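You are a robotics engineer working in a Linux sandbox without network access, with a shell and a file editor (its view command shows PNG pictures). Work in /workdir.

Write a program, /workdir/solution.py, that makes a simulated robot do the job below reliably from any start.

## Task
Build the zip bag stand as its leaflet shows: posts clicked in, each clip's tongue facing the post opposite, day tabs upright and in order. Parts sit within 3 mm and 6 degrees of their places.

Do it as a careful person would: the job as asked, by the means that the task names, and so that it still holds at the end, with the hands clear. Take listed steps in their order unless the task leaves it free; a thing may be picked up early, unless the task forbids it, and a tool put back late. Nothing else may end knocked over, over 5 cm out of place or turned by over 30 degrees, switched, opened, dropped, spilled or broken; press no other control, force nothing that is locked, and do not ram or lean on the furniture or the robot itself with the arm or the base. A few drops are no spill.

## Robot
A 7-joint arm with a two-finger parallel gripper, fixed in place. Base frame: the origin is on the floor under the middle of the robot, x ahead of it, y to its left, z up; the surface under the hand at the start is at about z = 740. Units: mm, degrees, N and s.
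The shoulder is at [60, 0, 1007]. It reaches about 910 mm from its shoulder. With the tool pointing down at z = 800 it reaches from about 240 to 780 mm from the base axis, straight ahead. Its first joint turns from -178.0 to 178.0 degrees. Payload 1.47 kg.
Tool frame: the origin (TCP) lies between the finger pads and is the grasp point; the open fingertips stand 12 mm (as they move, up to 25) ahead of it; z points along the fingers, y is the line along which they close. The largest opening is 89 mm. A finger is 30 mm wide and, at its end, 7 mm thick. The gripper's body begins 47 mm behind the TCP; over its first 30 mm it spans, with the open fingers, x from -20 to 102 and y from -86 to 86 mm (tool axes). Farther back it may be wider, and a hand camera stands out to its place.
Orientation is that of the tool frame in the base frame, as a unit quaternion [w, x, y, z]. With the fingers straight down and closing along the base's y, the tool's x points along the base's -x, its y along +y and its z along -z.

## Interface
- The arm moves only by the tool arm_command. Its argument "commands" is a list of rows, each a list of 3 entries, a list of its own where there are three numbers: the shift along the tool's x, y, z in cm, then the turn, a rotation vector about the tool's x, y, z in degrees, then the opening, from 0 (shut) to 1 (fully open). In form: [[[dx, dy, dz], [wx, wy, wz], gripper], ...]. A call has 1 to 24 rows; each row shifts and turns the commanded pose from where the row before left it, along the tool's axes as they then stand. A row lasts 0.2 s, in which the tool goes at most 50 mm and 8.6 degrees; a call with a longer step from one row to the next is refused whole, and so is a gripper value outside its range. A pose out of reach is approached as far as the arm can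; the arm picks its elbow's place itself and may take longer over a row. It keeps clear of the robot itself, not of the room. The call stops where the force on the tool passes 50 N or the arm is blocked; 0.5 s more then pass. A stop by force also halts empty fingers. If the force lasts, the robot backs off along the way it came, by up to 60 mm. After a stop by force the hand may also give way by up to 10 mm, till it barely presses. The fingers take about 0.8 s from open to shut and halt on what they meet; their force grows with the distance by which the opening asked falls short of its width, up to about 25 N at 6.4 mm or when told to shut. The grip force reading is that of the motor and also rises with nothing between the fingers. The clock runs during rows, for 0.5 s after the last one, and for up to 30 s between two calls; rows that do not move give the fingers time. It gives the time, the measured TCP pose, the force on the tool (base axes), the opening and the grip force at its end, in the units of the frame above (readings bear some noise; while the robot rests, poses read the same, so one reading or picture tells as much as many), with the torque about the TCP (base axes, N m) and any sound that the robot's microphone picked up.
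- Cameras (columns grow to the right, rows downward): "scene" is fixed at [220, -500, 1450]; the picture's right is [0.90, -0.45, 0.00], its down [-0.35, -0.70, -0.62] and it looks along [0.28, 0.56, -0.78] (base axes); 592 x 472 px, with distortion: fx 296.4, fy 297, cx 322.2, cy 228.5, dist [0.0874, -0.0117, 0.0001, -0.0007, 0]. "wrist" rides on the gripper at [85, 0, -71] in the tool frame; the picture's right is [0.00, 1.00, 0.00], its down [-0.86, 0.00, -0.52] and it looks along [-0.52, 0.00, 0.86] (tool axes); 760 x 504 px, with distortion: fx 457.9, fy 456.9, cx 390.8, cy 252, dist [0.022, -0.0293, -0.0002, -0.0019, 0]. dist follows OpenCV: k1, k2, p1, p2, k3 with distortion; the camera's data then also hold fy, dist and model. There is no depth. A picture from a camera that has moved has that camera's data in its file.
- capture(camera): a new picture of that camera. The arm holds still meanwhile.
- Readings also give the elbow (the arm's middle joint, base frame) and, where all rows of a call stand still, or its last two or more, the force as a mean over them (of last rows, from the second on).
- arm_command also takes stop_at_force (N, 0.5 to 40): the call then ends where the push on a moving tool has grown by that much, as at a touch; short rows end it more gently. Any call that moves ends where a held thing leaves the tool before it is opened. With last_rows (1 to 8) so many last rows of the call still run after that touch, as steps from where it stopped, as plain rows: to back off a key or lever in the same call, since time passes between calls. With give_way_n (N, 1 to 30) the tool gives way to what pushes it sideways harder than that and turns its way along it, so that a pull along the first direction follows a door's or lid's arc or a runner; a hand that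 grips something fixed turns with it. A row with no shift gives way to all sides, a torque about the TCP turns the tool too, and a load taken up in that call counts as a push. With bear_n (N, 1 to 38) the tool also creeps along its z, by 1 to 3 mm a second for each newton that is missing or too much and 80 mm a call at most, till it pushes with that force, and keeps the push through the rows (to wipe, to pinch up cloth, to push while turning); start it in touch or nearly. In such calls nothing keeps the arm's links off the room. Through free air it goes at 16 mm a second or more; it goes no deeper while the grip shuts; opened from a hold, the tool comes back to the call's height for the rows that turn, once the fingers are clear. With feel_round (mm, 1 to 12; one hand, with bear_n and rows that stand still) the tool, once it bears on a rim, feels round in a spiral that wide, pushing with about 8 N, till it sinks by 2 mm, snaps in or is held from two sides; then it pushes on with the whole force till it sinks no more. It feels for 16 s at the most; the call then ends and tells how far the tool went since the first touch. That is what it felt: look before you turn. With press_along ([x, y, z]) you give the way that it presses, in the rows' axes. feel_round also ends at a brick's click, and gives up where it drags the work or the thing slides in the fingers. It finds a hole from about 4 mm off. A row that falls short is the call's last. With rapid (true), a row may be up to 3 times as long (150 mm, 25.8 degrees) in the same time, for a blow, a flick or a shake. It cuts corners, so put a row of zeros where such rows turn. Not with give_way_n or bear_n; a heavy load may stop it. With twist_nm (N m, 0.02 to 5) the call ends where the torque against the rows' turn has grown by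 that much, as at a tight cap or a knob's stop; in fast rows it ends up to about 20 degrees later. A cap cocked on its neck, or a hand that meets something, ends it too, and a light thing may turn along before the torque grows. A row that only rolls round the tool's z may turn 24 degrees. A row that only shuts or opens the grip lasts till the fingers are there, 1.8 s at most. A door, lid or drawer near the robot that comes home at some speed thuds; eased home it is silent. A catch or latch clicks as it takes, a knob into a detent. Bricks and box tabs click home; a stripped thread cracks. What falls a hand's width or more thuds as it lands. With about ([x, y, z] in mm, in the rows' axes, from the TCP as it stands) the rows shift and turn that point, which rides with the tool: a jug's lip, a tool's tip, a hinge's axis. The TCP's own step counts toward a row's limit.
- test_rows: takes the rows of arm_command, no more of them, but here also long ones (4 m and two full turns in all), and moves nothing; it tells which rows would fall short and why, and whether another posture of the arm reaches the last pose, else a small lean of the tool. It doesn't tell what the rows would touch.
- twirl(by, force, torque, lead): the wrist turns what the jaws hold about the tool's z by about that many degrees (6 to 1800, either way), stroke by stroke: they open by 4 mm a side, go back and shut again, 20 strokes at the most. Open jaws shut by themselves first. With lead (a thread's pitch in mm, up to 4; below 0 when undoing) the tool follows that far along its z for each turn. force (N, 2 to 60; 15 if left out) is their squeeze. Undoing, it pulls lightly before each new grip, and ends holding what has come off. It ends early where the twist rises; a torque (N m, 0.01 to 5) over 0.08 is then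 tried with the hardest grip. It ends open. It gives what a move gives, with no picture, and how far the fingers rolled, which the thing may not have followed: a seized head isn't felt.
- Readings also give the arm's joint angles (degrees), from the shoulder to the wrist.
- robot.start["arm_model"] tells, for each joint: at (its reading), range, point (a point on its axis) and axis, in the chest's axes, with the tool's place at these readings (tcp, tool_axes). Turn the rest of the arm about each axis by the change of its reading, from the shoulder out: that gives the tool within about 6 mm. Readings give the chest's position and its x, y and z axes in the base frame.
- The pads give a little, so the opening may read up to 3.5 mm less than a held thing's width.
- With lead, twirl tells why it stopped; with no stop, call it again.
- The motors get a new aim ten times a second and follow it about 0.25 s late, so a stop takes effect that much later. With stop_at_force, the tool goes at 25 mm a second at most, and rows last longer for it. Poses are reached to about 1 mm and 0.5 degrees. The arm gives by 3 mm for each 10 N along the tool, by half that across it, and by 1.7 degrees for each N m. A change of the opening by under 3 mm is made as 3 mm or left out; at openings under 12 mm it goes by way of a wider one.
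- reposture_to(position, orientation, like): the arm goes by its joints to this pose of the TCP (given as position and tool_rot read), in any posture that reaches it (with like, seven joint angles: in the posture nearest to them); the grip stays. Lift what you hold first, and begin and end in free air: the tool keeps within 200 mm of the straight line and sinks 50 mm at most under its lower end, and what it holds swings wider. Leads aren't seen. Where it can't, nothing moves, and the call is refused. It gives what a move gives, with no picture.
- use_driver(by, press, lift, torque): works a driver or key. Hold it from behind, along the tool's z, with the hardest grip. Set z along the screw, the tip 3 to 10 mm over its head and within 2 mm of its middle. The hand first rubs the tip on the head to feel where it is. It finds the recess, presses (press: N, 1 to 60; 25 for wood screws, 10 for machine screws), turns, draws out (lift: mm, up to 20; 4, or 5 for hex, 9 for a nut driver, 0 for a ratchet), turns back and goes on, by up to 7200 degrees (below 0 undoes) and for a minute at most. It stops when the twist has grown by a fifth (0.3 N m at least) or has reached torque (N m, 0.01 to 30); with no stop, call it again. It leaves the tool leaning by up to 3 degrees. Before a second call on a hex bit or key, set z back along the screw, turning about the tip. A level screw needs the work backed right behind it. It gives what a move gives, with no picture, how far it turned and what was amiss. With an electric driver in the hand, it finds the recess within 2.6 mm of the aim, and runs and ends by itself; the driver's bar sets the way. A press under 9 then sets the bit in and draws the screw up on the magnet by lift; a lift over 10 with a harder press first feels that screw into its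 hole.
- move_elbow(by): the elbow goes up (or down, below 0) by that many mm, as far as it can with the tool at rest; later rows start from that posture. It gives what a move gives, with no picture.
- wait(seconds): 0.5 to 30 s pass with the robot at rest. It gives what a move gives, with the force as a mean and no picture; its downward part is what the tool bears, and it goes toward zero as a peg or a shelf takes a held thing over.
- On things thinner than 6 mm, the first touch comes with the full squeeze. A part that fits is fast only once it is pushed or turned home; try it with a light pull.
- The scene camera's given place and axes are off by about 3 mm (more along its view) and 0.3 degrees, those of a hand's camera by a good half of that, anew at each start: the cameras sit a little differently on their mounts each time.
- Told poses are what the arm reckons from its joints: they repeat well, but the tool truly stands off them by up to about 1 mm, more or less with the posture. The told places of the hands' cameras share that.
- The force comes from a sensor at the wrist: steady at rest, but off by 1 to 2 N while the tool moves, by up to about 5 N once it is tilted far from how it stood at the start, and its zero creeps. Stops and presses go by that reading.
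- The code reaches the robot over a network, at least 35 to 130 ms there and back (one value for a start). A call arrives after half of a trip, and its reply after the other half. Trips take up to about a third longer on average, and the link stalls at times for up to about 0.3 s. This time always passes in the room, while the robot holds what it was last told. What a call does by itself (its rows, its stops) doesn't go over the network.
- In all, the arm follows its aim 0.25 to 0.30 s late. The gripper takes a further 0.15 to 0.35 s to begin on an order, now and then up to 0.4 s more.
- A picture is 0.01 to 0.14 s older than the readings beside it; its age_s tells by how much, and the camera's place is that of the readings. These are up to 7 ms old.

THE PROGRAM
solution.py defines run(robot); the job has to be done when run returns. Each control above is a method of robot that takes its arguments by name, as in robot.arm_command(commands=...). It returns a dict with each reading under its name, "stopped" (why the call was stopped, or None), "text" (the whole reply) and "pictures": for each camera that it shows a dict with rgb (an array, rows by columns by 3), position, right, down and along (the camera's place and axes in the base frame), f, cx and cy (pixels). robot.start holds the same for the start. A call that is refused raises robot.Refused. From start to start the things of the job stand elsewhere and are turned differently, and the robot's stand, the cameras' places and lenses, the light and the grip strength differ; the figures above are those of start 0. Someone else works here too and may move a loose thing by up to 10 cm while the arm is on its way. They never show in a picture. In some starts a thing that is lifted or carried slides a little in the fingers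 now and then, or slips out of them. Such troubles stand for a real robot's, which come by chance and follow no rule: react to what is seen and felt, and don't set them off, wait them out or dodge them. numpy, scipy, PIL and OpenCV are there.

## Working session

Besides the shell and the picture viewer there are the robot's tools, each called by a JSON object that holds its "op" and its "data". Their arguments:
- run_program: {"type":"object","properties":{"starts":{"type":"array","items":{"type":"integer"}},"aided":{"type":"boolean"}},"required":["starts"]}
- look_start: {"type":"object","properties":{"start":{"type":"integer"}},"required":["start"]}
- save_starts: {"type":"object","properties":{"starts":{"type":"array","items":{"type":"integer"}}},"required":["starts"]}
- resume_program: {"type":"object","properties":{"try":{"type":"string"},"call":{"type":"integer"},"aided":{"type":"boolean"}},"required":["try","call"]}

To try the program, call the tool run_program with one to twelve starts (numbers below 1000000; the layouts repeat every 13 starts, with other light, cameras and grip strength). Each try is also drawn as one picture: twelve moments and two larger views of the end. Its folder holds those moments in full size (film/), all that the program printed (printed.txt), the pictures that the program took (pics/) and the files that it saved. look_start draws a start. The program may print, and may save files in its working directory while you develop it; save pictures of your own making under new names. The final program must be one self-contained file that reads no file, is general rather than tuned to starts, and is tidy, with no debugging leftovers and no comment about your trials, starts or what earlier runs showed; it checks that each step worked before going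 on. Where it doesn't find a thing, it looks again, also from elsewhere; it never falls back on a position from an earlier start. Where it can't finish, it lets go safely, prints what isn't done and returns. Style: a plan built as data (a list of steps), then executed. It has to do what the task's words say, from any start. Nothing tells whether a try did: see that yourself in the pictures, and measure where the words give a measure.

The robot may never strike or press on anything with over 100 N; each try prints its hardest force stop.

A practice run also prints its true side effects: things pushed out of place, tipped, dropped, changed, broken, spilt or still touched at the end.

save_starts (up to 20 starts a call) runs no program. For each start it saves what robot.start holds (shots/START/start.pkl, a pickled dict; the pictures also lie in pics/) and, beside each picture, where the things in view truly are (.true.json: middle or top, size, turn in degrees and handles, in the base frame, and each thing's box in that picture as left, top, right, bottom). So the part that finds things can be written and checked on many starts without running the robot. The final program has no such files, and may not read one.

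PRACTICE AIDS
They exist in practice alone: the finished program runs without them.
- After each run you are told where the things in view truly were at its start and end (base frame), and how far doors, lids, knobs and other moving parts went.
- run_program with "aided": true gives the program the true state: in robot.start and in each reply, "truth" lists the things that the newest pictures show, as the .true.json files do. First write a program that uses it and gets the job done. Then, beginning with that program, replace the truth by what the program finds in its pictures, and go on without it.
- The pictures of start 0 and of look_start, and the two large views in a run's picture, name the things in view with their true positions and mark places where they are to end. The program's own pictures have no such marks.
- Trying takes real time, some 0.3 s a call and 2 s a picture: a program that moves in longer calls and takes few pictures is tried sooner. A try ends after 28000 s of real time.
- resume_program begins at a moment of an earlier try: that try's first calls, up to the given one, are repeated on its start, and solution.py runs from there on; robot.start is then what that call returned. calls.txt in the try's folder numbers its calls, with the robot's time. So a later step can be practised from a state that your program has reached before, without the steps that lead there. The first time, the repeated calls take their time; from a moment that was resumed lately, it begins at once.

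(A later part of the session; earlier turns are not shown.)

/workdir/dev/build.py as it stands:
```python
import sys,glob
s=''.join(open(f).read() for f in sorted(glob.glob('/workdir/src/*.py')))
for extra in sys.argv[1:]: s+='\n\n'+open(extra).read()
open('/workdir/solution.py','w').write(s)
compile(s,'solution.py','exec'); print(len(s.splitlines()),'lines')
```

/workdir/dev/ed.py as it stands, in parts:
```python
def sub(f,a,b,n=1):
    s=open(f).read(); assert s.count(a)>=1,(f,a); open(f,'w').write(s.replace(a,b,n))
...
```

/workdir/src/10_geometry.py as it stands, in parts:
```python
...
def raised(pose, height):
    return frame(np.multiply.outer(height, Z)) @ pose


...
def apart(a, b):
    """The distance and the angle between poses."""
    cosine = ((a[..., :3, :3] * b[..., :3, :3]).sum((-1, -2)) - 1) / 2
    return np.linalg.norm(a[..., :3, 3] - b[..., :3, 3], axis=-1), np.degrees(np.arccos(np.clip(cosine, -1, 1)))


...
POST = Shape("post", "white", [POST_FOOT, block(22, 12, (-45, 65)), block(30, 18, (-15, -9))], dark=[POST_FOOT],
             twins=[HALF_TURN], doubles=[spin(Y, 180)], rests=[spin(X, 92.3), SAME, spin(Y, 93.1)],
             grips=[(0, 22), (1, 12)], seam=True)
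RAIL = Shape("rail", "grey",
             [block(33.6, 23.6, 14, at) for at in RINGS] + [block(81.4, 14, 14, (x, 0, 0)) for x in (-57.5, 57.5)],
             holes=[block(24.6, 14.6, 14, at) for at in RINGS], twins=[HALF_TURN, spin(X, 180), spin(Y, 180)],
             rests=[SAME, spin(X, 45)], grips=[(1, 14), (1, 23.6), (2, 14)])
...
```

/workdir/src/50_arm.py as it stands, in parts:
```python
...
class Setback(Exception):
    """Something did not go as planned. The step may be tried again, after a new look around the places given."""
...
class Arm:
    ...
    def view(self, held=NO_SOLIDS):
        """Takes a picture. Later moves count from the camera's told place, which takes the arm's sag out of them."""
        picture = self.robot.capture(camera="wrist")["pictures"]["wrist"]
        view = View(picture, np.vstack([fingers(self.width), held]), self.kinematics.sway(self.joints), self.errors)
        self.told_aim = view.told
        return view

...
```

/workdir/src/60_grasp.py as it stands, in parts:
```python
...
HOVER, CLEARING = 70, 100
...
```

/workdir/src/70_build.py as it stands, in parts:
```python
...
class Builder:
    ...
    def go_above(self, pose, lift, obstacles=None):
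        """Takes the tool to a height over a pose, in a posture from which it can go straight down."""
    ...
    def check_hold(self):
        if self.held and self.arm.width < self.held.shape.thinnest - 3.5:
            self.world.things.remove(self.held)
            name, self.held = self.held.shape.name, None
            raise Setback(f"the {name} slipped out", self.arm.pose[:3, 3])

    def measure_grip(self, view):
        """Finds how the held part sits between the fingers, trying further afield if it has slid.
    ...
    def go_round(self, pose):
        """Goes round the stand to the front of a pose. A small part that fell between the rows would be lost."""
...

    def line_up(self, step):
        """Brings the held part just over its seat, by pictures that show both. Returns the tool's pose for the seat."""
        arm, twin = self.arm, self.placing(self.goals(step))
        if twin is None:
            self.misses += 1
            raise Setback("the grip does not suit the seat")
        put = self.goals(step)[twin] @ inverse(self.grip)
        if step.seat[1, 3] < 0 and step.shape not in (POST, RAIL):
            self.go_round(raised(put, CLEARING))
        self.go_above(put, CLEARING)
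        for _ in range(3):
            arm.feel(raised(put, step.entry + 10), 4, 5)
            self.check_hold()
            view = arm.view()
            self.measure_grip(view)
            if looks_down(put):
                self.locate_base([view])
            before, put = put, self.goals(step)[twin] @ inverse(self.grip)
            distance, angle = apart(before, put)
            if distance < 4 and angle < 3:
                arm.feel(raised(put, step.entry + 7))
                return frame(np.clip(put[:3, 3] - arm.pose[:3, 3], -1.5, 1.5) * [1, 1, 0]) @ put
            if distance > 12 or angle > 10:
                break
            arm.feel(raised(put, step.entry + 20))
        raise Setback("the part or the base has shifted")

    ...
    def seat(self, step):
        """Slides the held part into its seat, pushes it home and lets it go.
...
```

```bash
cd /workdir; cp -r src tmp/src_v10; cd dev; python3 - <<'E'
from ed import *
sub(B, '''    def line_up(self, step):
''', '''    def check_slide(self, put):
        """Looks at a long part well over its seat: if it has turned in the fingers, it would come down on one end."""
        before = self.grip
        with contextlib.suppress(NoWay):
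            self.go_above(put, CLEARING + 40)
        self.check_hold()
        self.measure_grip(self.arm.view())
        if apart(before, self.grip)[1] > 4:
            raise Setback(f"the {self.held.shape.name} has slid in the fingers")

    def line_up(self, step):
''')
sub(B, '''        if step.seat[1, 3] < 0 and step.shape not in (POST, RAIL):
            self.go_round(raised(put, CLEARING))
''', '''        if step.shape is RAIL:
            self.check_slide(put)
        elif step.shape is not POST and step.seat[1, 3] < 0:
            self.go_round(raised(put, CLEARING))
''')
E
cd ..; awk 'length>120' src/*.py; grep -n "class NoWay" -A3 src/*.py; sed -n '/def travel/,/^    def [a-z_]*(self.*$/p' src/50_arm.py | head -60; cat dev/t26.py | head -60
```

```text
src/50_arm.py:25:class NoWay(Setback):
src/50_arm.py-26-    """The arm cannot get to a pose."""
src/50_arm.py-27-
src/50_arm.py-28-
    def travel(self, pose, lift, body, obstacles):
        """Goes by the joints and around the obstacles to a height over a pose, from where it can go straight down."""
        for _ in range(4):
            posture, _ = self.kinematics.column(pose, lift, obstacles, self.joints)
            if posture is None:
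                raise NoWay("the place is out of reach")
            path = [self.joints] + self.route(posture, body, obstacles)
            if all(self.follow(*leg) for leg in zip(path, path[1:])):
                return
            if self.reading["stopped"]:
                raise Setback(self.reading["stopped"], self.pose[:3, 3])
            self.kinematics.missed.append(posture)
        raise NoWay("the arm finds no way there")
"""Offline kinematic run of the whole plan (no vision)."""
from lib import *
import resource
class Sim:
    class Refused(Exception): pass
    def __init__(s,i):
        s.start=startof(i); s.K=Kinematics(s.start); s.K.low[:]=[-175,-116,-175,20,-175,-95,-175]; s.K.high[:]=[175,118,175,181,175,178,175]
        s.q=np.array(s.start['joint angles']); s.T=told_pose(s.start); s.w=88.8; s.n=0; s.Q=[]; s.short=0
    def out(s):
        return {'position':s.T[:3,3],'tool_rot':np.roll(Rotation.from_matrix(s.T[:3,:3]).as_quat(),1),'joint angles':s.q,'width':s.w,'stopped':None,'wrist_force':[0,0,0]}
    def arm_command(s,commands,**k):
        for d,r,g in commands:
            s.T=s.T@twist(np.r_[np.array(d)*10,r]); s.w=g*WIDEST
        for _ in range(30):
            E=inverse(s.K.forward(s.q)[0])@s.T; e=np.r_[E[:3,3],Rotation.from_matrix(E[:3,:3]).as_rotvec(degrees=True)]
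            if np.abs(e).max()<0.05: break
            d=np.linalg.pinv(s.K.sway(s.q))@e; s.q=s.q+d*min(1,5/np.abs(d).max())
        if ((s.q<s.K.low)|(s.q>s.K.high)).any(): s.short+=1
        return s.out()
    def reposture_to(s,position,orientation,like):
        s.n+=1; s.q=np.array(like); s.Q.append(s.q); s.T=frame(position,Rotation.from_quat(np.roll(orientation,-1)).as_matrix()); return s.out()
def freedom(q):
    s,c=np.sin(np.radians(q.T)),np.cos(np.radians(q.T)); return np.hypot([s[1],s[1],s[5]],[s[5],c[2],c[4]]).min()
def sim(i):
    b=offworld(i); r=Sim(i); e=b.arm.errors; b.arm=Arm(r); fakedrag(b); return b,r
def fakedrag(b):
    def drag(t,limit):
        p=plan_nudge(t,b.world,b.arm,limit)
        if p:
            b.nudges+=1; b.world.failed_grasps.append(p[0]); m='DRAG %s top %s at %s by %s limit %.1f z%s'%(t.shape.name,p.on_top,t.place.round(),p[1].round(),limit,p[0][:3,2].round(1))
            t.pose=[w[0][-1] for w in ways_to_move(t) if np.allclose(w[0][-1,:3,3],p.place)][0]; raise Setback(m)
    b.nudge=drag
if __name__=='__main__':
  for i in map(int,sys.argv[1:]):
    FR=[]; b,r=sim(i); w=b.world; arm=b.arm; t0=time.process_time(); out=[]; relays=0
    for step in PLAN:
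        for attempt in range(8):
            t1=time.process_time(); stage='choose'; n0=r.n
            try:
                g,direct=b.choose(step); tilt=lambda T:np.degrees(np.arccos(min(1,-T[2,2]))); w.failed_grasps.append(g.pick); t2=time.process_time()
                stage='pick'; b.set_opening(g.opening); b.go_above(g.pick,HOVER); arm.glide(g.pick); arm.grip(g.width); qp=arm.joints
                b.nudges=0; b.held,b.grip,b.held_width=g.thing,inverse(g.hold),g.width; b.lift(); w.failed_grasps.pop()
                stage='put'; put=g.goal@g.hold; b.go_above(put,CLEARING); arm.glide(put); qq=arm.joints; FR+=[freedom(qq),freedom(qp)]; b.held=None; g.thing.pose=g.goal; arm.grip(g.width+10); arm.glide(raised(put,CLEARING))
                if g.cost>6.5 or len(sys.argv)==2 or time.process_time()-t2>3: out.append('   %s %s at %s cost %.1f tilt %.0f/%.0f open %.0f/%.0f (%.0f+%.0fs)'%(step.what,'' if direct else 'RELAY',g.pick[:2,3].round(),g.cost,tilt(g.pick),tilt(put),g.opening,g.width,t2-t1,time.process_time()-t2))
                relays+=not direct
                if direct: g.thing.seat=step.seat; break
            except Setback as e:
                if 'DRAG' in str(e): out.append('   '+str(e)); continue
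                out.append(f'   {step.what} FAIL in {stage}: {e} {[t.place.round() for t in w.loose(step.shape)] if stage=="choose" else g.pick[:3,3].round()}')
                pickle.dump((arm.joints,g.pick if stage=='pick' else put,stage),open(f'/workdir/tmp/fail{i}.pkl','wb')) if stage!='choose' else 0
                b.held=None
                if stage=='choose': break
        if not any(t.seat is step.seat for t in w.things):
            t=(w.loose(step.shape) or [None])[0]
            if t: t.seat=step.seat; w.move_base(w.base.pose)
    Q=np.array(r.Q); print(i,"lowfree",np.sort(FR)[:6].round(2),'relays',relays,'cpu %.0f jumps %d limit hits %d'%(time.process_time()-t0,r.n,r.short),'q4',np.int32([Q[:,3].min(),Q[:,3].max()]),'q6',np.int32([Q[:,5].min(),Q[:,5].max()])); print('\n'.join(out),flush=True)
```

```bash
cd /workdir; cat src/50_arm.py
```

```text
# ---------------------------------------------------------------- the arm

class Setback(Exception):
    """Something did not go as planned. The step may be tried again, after a new look around the places given."""

    weight = 1

    def __init__(self, reason, *places):
        super().__init__(reason)
        self.doubts = [around(place) for place in places]


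class Impasse(Setback):
    """There is no way on with what is known, so the whole table has to be looked over again."""

    weight = 5

    def __init__(self, reason):
        super().__init__(reason)
        self.doubts = [WORKSPACE]


class NoWay(Setback):
    """The arm cannot get to a pose."""


@contextlib.contextmanager
def faults_as_setbacks(robot):
    """Treats a refused call, or a reckoning that fails on poor pictures, as a setback."""
    try:
        yield
    except (robot.Refused, ValueError, IndexError, cv2.error) as fault:
        raise Impasse(f"cannot go on as planned: {fault}") from fault


def told_pose(reading):
    return frame(reading["position"], Rotation.from_quat(np.roll(reading["tool_rot"], -1)).as_matrix())


def angle_about(axis, start, end):
    return np.degrees(np.arctan2(np.cross(start, end) @ axis, dot(start, end) - (start @ axis) * (end @ axis)))


def two_turns(outer, inner, start, end, side):
    """The angles about two square axes that carry one vector into another; side picks one of two ways."""
    a, b = (end @ outer)[..., None], (start @ inner)[..., None]
    rest = np.sqrt(dot(end, end)[..., None] - a ** 2 - b ** 2 + 0j)
    between = a * outer + b * inner + side[:, None] * rest * np.cross(outer, inner)
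    between = np.where(between.imag == 0, between.real, np.nan)
    return angle_about(outer, between, end), angle_about(inner, start, between)


class Kinematics:
    """The arm's joints, from the model that the robot tells."""

    LINK_SHARES, LINK_RADII = np.linspace(0, 1, 6)[:, None], np.array([58.0, 58, 58, 64, 64, 64])

    def __init__(self, start):
        model = start["arm_model"]
        chest = frame(start["chest position"], np.array(start["chest axes"]).T)
        self.zero, self.tool = np.array(model["at"]), told_pose(start)
        self.points, self.axes = placed(chest, np.array(model["point"])), unit(turned(chest, np.array(model["axis"])))
        self.shoulder, self.elbow, self.wrist = self.points[[1, 3, 5]]
        self.low, self.high = np.array(model["range"], float).T + [[4], [-4]]
        self.low[3], self.high[3], self.low[5], self.high[5] = 30, 166, -45, 135
        self.missed = []
        self.span = np.linalg.norm(placed(self.joint(3, self.low[3] - self.zero[3]), self.wrist[None]) - self.shoulder)

    def joint(self, index, change):
        axes = rotation(self.axes[index], change)
        return frame(self.points[index] - axes @ self.points[index], axes)

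    def chain(self, postures):
        return list(itertools.accumulate((self.joint(k, postures[..., k] - self.zero[k]) for k in range(7)), np.matmul))

    def sway(self, posture):
        """How the tool shifts and turns, in its own axes, for a degree more in each joint."""
        chain = np.array(self.chain(posture))
        chain = inverse(chain[6] @ self.tool) @ chain
        points, axes = placed(chain, self.points[:, None])[:, 0], turned(chain, self.axes[:, None])[:, 0]
        return np.hstack([np.radians(np.cross(points, axes)), axes]).T

    def forward(self, postures):
        """The tool's poses, and the centres of spheres along the forearm from wrist to elbow."""
        chain = self.chain(postures)
        wrist, elbow = placed(chain[5], self.wrist[None]), placed(chain[3], self.elbow[None])
        return chain[6] @ self.tool, wrist + self.LINK_SHARES * (elbow - wrist)

    def spare(self, poses):
        """How much further the arm could stretch at these poses; below zero they are out of reach."""
        wrist = placed(inverse(self.tool), self.wrist[None])[0]
        shoulder = turned(np.swapaxes(poses, -1, -2), (self.shoulder - poses[..., :3, 3])[..., None, :])[..., 0, :]
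        aside = np.hypot(shoulder[..., 0], shoulder[..., 1]) - np.hypot(*wrist[:2])
        return self.span - np.hypot(aside, shoulder[..., 2] - wrist[2])

    def in_reach(self, poses):
        return self.spare(poses) > 0

    @np.errstate(invalid="ignore")
    def postures(self, pose):
        """The postures that reach a pose, in closed form for each whole degree of the last joint."""
        axes, last = self.axes, np.arange(self.low[6], self.high[6]) - self.zero[6]
        chain = pose @ inverse(self.tool) @ self.joint(6, -last)
        reach = placed(chain, self.wrist[None])[:, 0] - self.shoulder
        picks = grid(np.nonzero(np.linalg.norm(reach, axis=1) < self.span)[0], (-1, 1), (-1, 1)).reshape(-1, 3)
        chain, reach, last = (values[picks[:, 0].astype(int)] for values in (chain[:, :3, :3], reach, last))
        fore, upper = self.wrist - self.elbow, self.shoulder - self.elbow
        bend = angle_about(axes[3], fore, upper)
        cosine = (fore @ fore + upper @ upper - dot(reach, reach)) / (2 * np.linalg.norm(fore) * np.linalg.norm(upper))
        elbow = bend - np.sign(bend) * np.degrees(np.arccos(cosine))
        bent = rotation(axes[3], elbow)
        wrist = two_turns(axes[4], axes[5], (reach[:, None] @ chain)[:, 0], fore - upper @ bent, picks[:, 1])
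        rest = chain @ np.swapaxes(bent @ rotation(axes[4], wrist[0]) @ rotation(axes[5], wrist[1]), 1, 2)
        shoulder = two_turns(axes[0], axes[1], axes[2], rest @ axes[2], picks[:, 2])
        roll = np.swapaxes(rotation(axes[0], shoulder[0]) @ rotation(axes[1], shoulder[1]), 1, 2) @ rest
        changes = np.stack([*shoulder, angle_about(axes[2], axes[3], roll @ axes[3]), elbow, *wrist, last], 1)
        postures = (changes + self.zero + 180) % 360 - 180
        return postures[((postures >= self.low) & (postures <= self.high)).all(1)]

    def strain(self, postures):
        """How awkward postures are: near the limits, rolled, nearly singular, missed before or with a bad elbow."""
        margins, elbow = np.minimum(postures - self.low, self.high - postures), self.forward(postures)[1][:, -1]
        sines, cosines = np.sin(np.radians(postures.T)), np.cos(np.radians(postures.T))
        freedom = np.hypot([sines[1], sines[1], sines[5]], [sines[5], cosines[2], cosines[4]]).min(0)
        return (np.maximum(0, 1 - margins / 18) ** 2 @ [3, 3, 3, 2, 3, 2, 3]
                + np.abs(postures[:, [2, 4]]).sum(1) / 250
                + 10 * np.maximum(0, 1 - freedom / 0.45) ** 2
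                + sum(2 * (np.abs(postures - missed).max(1) < 20) for missed in self.missed[-6:])
                + np.maximum(0, 1250 - elbow[:, 2]) / 150 + 50 * (elbow[:, 2] < 1000)
                + np.maximum(0, 10 - elbow[:, 0]) / 25
                + np.maximum(0, 210 - np.linalg.norm(elbow[:, :2] - MAST, axis=1)) / 25)

    def column(self, pose, lift, obstacles, near):
        """The best posture at a height over a pose from which the tool can go straight down to it, and its cost."""
        upper, lower = self.postures(raised(pose, lift)), self.postures(pose)
        if len(upper) and len(lower):
            steps, nearest = cKDTree(lower).query(upper)
            costs = (sum(map(self.strain, np.linspace(upper, lower[nearest], 3))) / 3 + (steps / 50) ** 2
                     + np.abs(upper - near).max(1) / 300)
            for index in np.argsort(costs)[:60:4]:
                links = self.forward(np.array([upper[index], lower[nearest[index]]]))[1]
                if costs[index] < 12 and obstacles.room(links, self.LINK_RADII, 12).min() >= 12:
                    return upper[index], costs[index]
        return None, np.inf


class Arm:
    """Moves the robot, and keeps track of the pose that it was last told to hold."""

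    HOME = np.array([430.0, 0.0])

    def __init__(self, robot):
        self.robot, self.reading, self.kinematics = robot, robot.start, Kinematics(robot.start)
        self.errors = np.zeros(13)
        self.told_aim, self.opening = told_pose(self.reading), min(self.width, WIDEST)

    def error(self, posture):
        """How the tool truly stands, seen from its told pose."""
        return twist(self.kinematics.sway(posture) @ self.errors[:7])

    @property
    def pose(self):
        return told_pose(self.reading) @ self.error(self.joints)

    @property
    def aim(self):
        return self.told_aim @ self.error(self.joints)

    @property
    def joints(self):
        return np.array(self.reading["joint angles"], float)

    @property
    def width(self):
        return self.reading["width"]

    @property
    def force(self):
        return np.array(self.reading["wrist_force"], float)

    def view(self, held=NO_SOLIDS):
        """Takes a picture. Later moves count from the camera's told place, which takes the arm's sag out of them."""
        picture = self.robot.capture(camera="wrist")["pictures"]["wrist"]
        view = View(picture, np.vstack([fingers(self.width), held]), self.kinematics.sway(self.joints), self.errors)
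        self.told_aim = view.told
        return view

    def grip(self, width):
        self.opening = float(np.clip(width, 0, WIDEST))
        self.reading = self.robot.arm_command(commands=[[[0, 0, 0], [0, 0, 0], self.opening / WIDEST]])

    def glide(self, target, stride=40, **guard):
        """Goes straight to a pose by strides. Returns the sounds heard; a stop leaves the aim where the tool got to."""
        start, target = self.told_aim, target @ inverse(self.error(self.joints))
        way = target[:3, 3] - start[:3, 3]
        turn = Rotation.from_matrix(start[:3, :3].T @ target[:3, :3]).as_rotvec(degrees=True)
        count = int(max(np.linalg.norm(way) / stride, np.linalg.norm(turn) / 7)) + 1
        rows = [[(way @ start[:3, :3] @ rotation(turn, np.linalg.norm(turn) * k / count) / count / 10).tolist(),
                 (turn / count).tolist(), self.opening / WIDEST] for k in range(count)]
        rows += [] if guard else [[[0, 0, 0], [0, 0, 0], self.opening / WIDEST]]
        self.told_aim, heard = target, ""
        for first in range(0, len(rows), 24):
            self.reading = self.robot.arm_command(commands=rows[first:first + 24], **guard)
            heard += str(self.reading.get("heard", ""))
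            if self.reading["stopped"]:
                here = told_pose(self.reading)
                share = (here[:3, 3] - start[:3, 3]) @ way / max(way @ way, 1e-9)
                self.told_aim = frame(start[:3, 3] + share * way, target[:3, :3]) if guard else here
                break
        return heard

    def reach(self, target, stride=40):
        """Glides to a pose in free air and tells whether the tool got there."""
        for _ in range(2):
            self.glide(target, stride)
            distance, angle = apart(self.pose, target)
            if self.reading["stopped"] or (distance < 2.5 and angle < 1.5):
                return not self.reading["stopped"]
            self.told_aim = told_pose(self.reading)
        return False

    def feel(self, target, force=4, stride=3):
        """Glides slowly towards a pose till something pushes back, and tells how far short of it the tool is."""
        self.glide(target, stride, stop_at_force=force)
        return apart(self.pose, target)[0]

    def feel_round(self, radius, force):
        """Bears down on a rim and feels round in a spiral till the tool sinks."""
        self.reading = self.robot.arm_command(commands=[[[0, 0, 0], [0, 0, 0], self.opening / WIDEST]], bear_n=force,
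                                              feel_round=radius, press_along=(-self.told_aim[2, :3]).tolist())
        self.told_aim = frame(self.reading["position"], self.told_aim[:3, :3])

    def relax(self, lift=0.3):
        """Takes the strain off the tool where it stands."""
        self.glide(raised(self.pose, lift))

    def room(self, postures, body, obstacles):
        """How much room the hand's spheres and the forearm have in each posture. The tool has to stay over the map."""
        poses, links = self.kinematics.forward(postures)
        centres = np.concatenate([placed(poses, body[0]), links], -2)
        room = obstacles.room(centres, np.r_[body[1], Kinematics.LINK_RADII], 30)
        return np.minimum(room, poses[..., 0, 3] - WORKSPACE[0, 0])

    def clear_way(self, start, end, body, obstacles, margin):
        """Whether the straight way between two postures keeps a margin; near its ends it may be as close as they."""
        poses, links = self.kinematics.forward(np.linspace(start, end, 9))
        centres = np.concatenate([placed(poses, body[0]), links], 1)
        length = np.linalg.norm(np.diff(centres, axis=0), axis=2).max(1).sum()
        count = int(length / 12) + 3
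        room = self.room(np.linspace(start, end, count), body, obstacles)
        growth = 0.1 * np.linspace(0, length, count) - 3
        return (room >= np.minimum(margin, np.minimum(room[0] + growth, room[-1] + growth[::-1]))).all()

    def waypoints(self, posture, body, obstacles):
        """Postures with room to spare above a posture and towards the middle of the workspace."""
        pose = self.kinematics.forward(posture)[0]
        inward = np.r_[unit(self.HOME - pose[:2, 3]), 0]
        for up, back in ((60, 0), (130, 0), (10, 60), (50, 50), (30, 140), (120, 110), (220, 60), (200, 220)):
            options = self.kinematics.postures(frame(up * Z + back * inward) @ pose)
            if len(options):
                costs = np.linalg.norm(options - posture, axis=1) + 10 * self.kinematics.strain(options)
                option = options[costs.argmin()]
                if self.room(option, body, obstacles) > 16:
                    yield option

    def detours(self, postures, body, obstacles):
        """Easy postures with room to spare, scattered round the given ones."""
        kinematics, chance = self.kinematics, np.random.default_rng(0)
        options = np.clip(chance.normal(np.repeat(postures, 120, 0), 18), kinematics.low, kinematics.high)
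        options = options[(self.room(options, body, obstacles) > 28) & (kinematics.forward(options)[0][:, 2, 2] < -0.2)]
        return options[kinematics.strain(options) < 12][::4]

    def route(self, goal, body, obstacles):
        """The shortest chain of postures to the goal whose legs are all clear, by the widest margin that serves."""
        start = self.joints
        if self.clear_way(start, goal, body, obstacles, 28):
            return [goal]
        usual = [start, goal] + [node for near in (start, goal, (start + goal) / 2)
                                 for node in self.waypoints(near, body, obstacles)]
        for margin, roundabout in ((28, False), (16, False), (16, True), (8, True)):
            detours = self.detours(np.linspace(start, goal, 5), body, obstacles) if roundabout else []
            nodes = np.array([*usual, *detours])
            lengths = np.linalg.norm((nodes[:, None] - nodes) * [1.5, 2, 1, 1.5, 0.7, 1, 0.4], axis=2) + 15
            checked = set()
            while (previous := csgraph.dijkstra(lengths, indices=0, return_predecessors=True)[1])[1] >= 0:
                path = [1]
                while path[0] != 0:
                    path.insert(0, previous[path[0]])
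                for leg in zip(path, path[1:]):
                    if leg not in checked and not self.clear_way(*nodes[list(leg)], body, obstacles, margin):
                        lengths[leg] = lengths[leg[::-1]] = 0
                        break
                    checked.add(leg)
                else:
                    return list(nodes[path[1:]])
        raise NoWay("there is no clear way")

    def follow(self, start, end):
        """Goes from one posture to another by the joints, and tells whether it got there.

        The way is halved where the tool would swing wide, sink or sway, or where the robot refuses it.
        """
        poses = self.kinematics.forward(np.linspace(start, end, 13))[0]
        places, pointing = poses[:, :3, 3], poses[:, :3, 2]
        swing = np.linalg.norm(places - np.linspace(places[0], places[-1], 13), axis=1).max()
        sway = np.ptp(np.degrees(np.arccos(np.clip(pointing @ pointing[[0, -1]].T, -1, 1))).sum(1))
        short = np.abs(end - start).max() < 12
        if short or (swing < 110 and sway < 14 and places[:, 2].min() > places[[0, -1], 2].min() - 25):
            jumped = self.jump(poses[-1], end)
            if jumped or short:
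                return (jumped or self.reach(poses[-1], 15)) and np.abs(self.joints - end).max() < 25
        return self.follow(start, (start + end) / 2) and self.follow((start + end) / 2, end)

    def reposture(self, target, posture):
        """Has the robot go to a pose by its joints, and tells whether it agreed to."""
        target = target @ inverse(self.error(posture))
        quaternion = np.roll(Rotation.from_matrix(target[:3, :3]).as_quat(), 1)
        try:
            self.reading = self.robot.reposture_to(position=target[:3, 3].tolist(), orientation=quaternion.tolist(),
                                                   like=posture.tolist())
        except self.robot.Refused:
            return False
        self.told_aim = told_pose(self.reading) if self.reading["stopped"] else target
        return True

    def jump(self, target, posture):
        """The same, but after a stop the arm goes back the way it came."""
        before = self.aim, self.joints
        agreed = self.reposture(target, posture)
        if agreed and self.reading["stopped"]:
            setback = Setback(self.reading["stopped"], self.pose[:3, 3])
            self.kinematics.missed.append(posture)
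            self.reposture(*before)
            raise setback
        return agreed

    def travel(self, pose, lift, body, obstacles):
        """Goes by the joints and around the obstacles to a height over a pose, from where it can go straight down."""
        for _ in range(4):
            posture, _ = self.kinematics.column(pose, lift, obstacles, self.joints)
            if posture is None:
                raise NoWay("the place is out of reach")
            path = [self.joints] + self.route(posture, body, obstacles)
            if all(self.follow(*leg) for leg in zip(path, path[1:])):
                return
            if self.reading["stopped"]:
                raise Setback(self.reading["stopped"], self.pose[:3, 3])
            self.kinematics.missed.append(posture)
        raise NoWay("the arm finds no way there")
```

```bash
cd /workdir; python3 dev/build.py; python3 -c "import ast;ast.parse(open('solution.py').read())"; wc -l solution.py; grep -n "open(\|pickle\|truth\|savez\|imwrite" solution.py; sed -n 1,40p solution.py; cp solution.py tmp/solution_v11.py; cp -r src tmp/src_v11; (cd dev; timeout 200 python3 t26.py 0 | tail -30)
```

```text
2208 lines
2208 solution.py
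1819:    def lies_in_open(self, part):
1834:                if not best or (best.cost > 12 and not self.lies_in_open(part)):
"""Builds the zip bag stand as its leaflet shows.

The hand camera surveys the table. The kit's parts are found by fitting their shapes to the
pictures' edges, and all else becomes a cloud of obstacle points. Each step of PLAN is then
done by picking a part, seating it under force guard and checking it in a new picture.
Lengths are in mm, angles in degrees, forces in N, and poses are 4 x 4 matrices.
"""
import contextlib
import functools
import itertools
from collections import Counter, namedtuple

import cv2
import numpy as np
from scipy import ndimage
from scipy.sparse import csgraph
from scipy.spatial import cKDTree
from scipy.spatial.transform import Rotation

TABLE = 740.0
X, Y, Z = np.eye(3)
SAME = np.eye(4)
inverse = np.linalg.inv


# ---------------------------------------------------------------- geometry

def unit(vectors):
    return vectors / np.maximum(np.linalg.norm(vectors, axis=-1, keepdims=True), 1e-9)


def dot(a, b):
    return (a * b).sum(-1)


def frame(position=(0, 0, 0), axes=np.eye(3)):
    position = np.asarray(position, float)
    pose = np.zeros(np.broadcast_shapes(position.shape[:-1], axes.shape[:-2]) + (4, 4))
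    pose[..., :3, :3], pose[..., :3, 3], pose[..., 3, 3] = axes, position, 1
    return pose
0 lowfree [0.38 0.39 0.39 0.4  0.4  0.48] relays 2 cpu 46 jumps 88 limit hits 0 q4 [ 41 155] q6 [ 11 116]
   back left post  at [458.  90.] cost 6.6 tilt 62/30 open 46/22 (10+1s)
   back middle post  at [553.  61.] cost 0.1 tilt 0/0 open 36/22 (1+0s)
   back right post  at [ 450. -180.] cost 4.5 tilt 18/75 open 36/22 (0+0s)
   front left post  at [387. 196.] cost 4.8 tilt 63/30 open 36/22 (0+0s)
   front middle post RELAY at [703. 153.] cost 6.7 tilt 3/2 open 36/22 (6+1s)
   front middle post  at [380.  22.] cost 3.3 tilt 62/30 open 36/22 (0+0s)
   front right post RELAY at [666. 182.] cost 8.5 tilt 7/7 open 28/22 (13+0s)
   front right post  at [380.  22.] cost 2.6 tilt 62/30 open 36/22 (0+0s)
   back rail  at [719. -93.] cost 0.3 tilt 0/0 open 28/14 (0+0s)
   front rail  at [ 768. -105.] cost 1.0 tilt 1/0 open 28/14 (0+0s)
   back left clip  at [ 564. -371.] cost 0.6 tilt 15/15 open 43/29 (0+0s)
   back middle clip  at [ 424. -297.] cost 0.9 tilt 0/0 open 43/29 (1+0s)
   back right clip  at [ 510. -410.] cost 1.2 tilt 15/15 open 43/29 (1+0s)
   front left clip  at [ 644. -368.] cost 1.1 tilt 15/15 open 43/29 (1+0s)
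   front middle clip  at [ 590. -497.] cost 1.3 tilt 30/30 open 43/29 (1+0s)
   front right clip  at [ 751. -400.] cost 2.1 tilt 30/30 open 43/29 (0+0s)
   MON tab  at [733.  94.] cost 3.9 tilt 29/30 open 59/45 (1+1s)
   TUE tab  at [759.  94.] cost 3.4 tilt 31/30 open 59/45 (0+1s)
   WED tab  at [683.  95.] cost 2.9 tilt 30/30 open 59/45 (0+2s)
```

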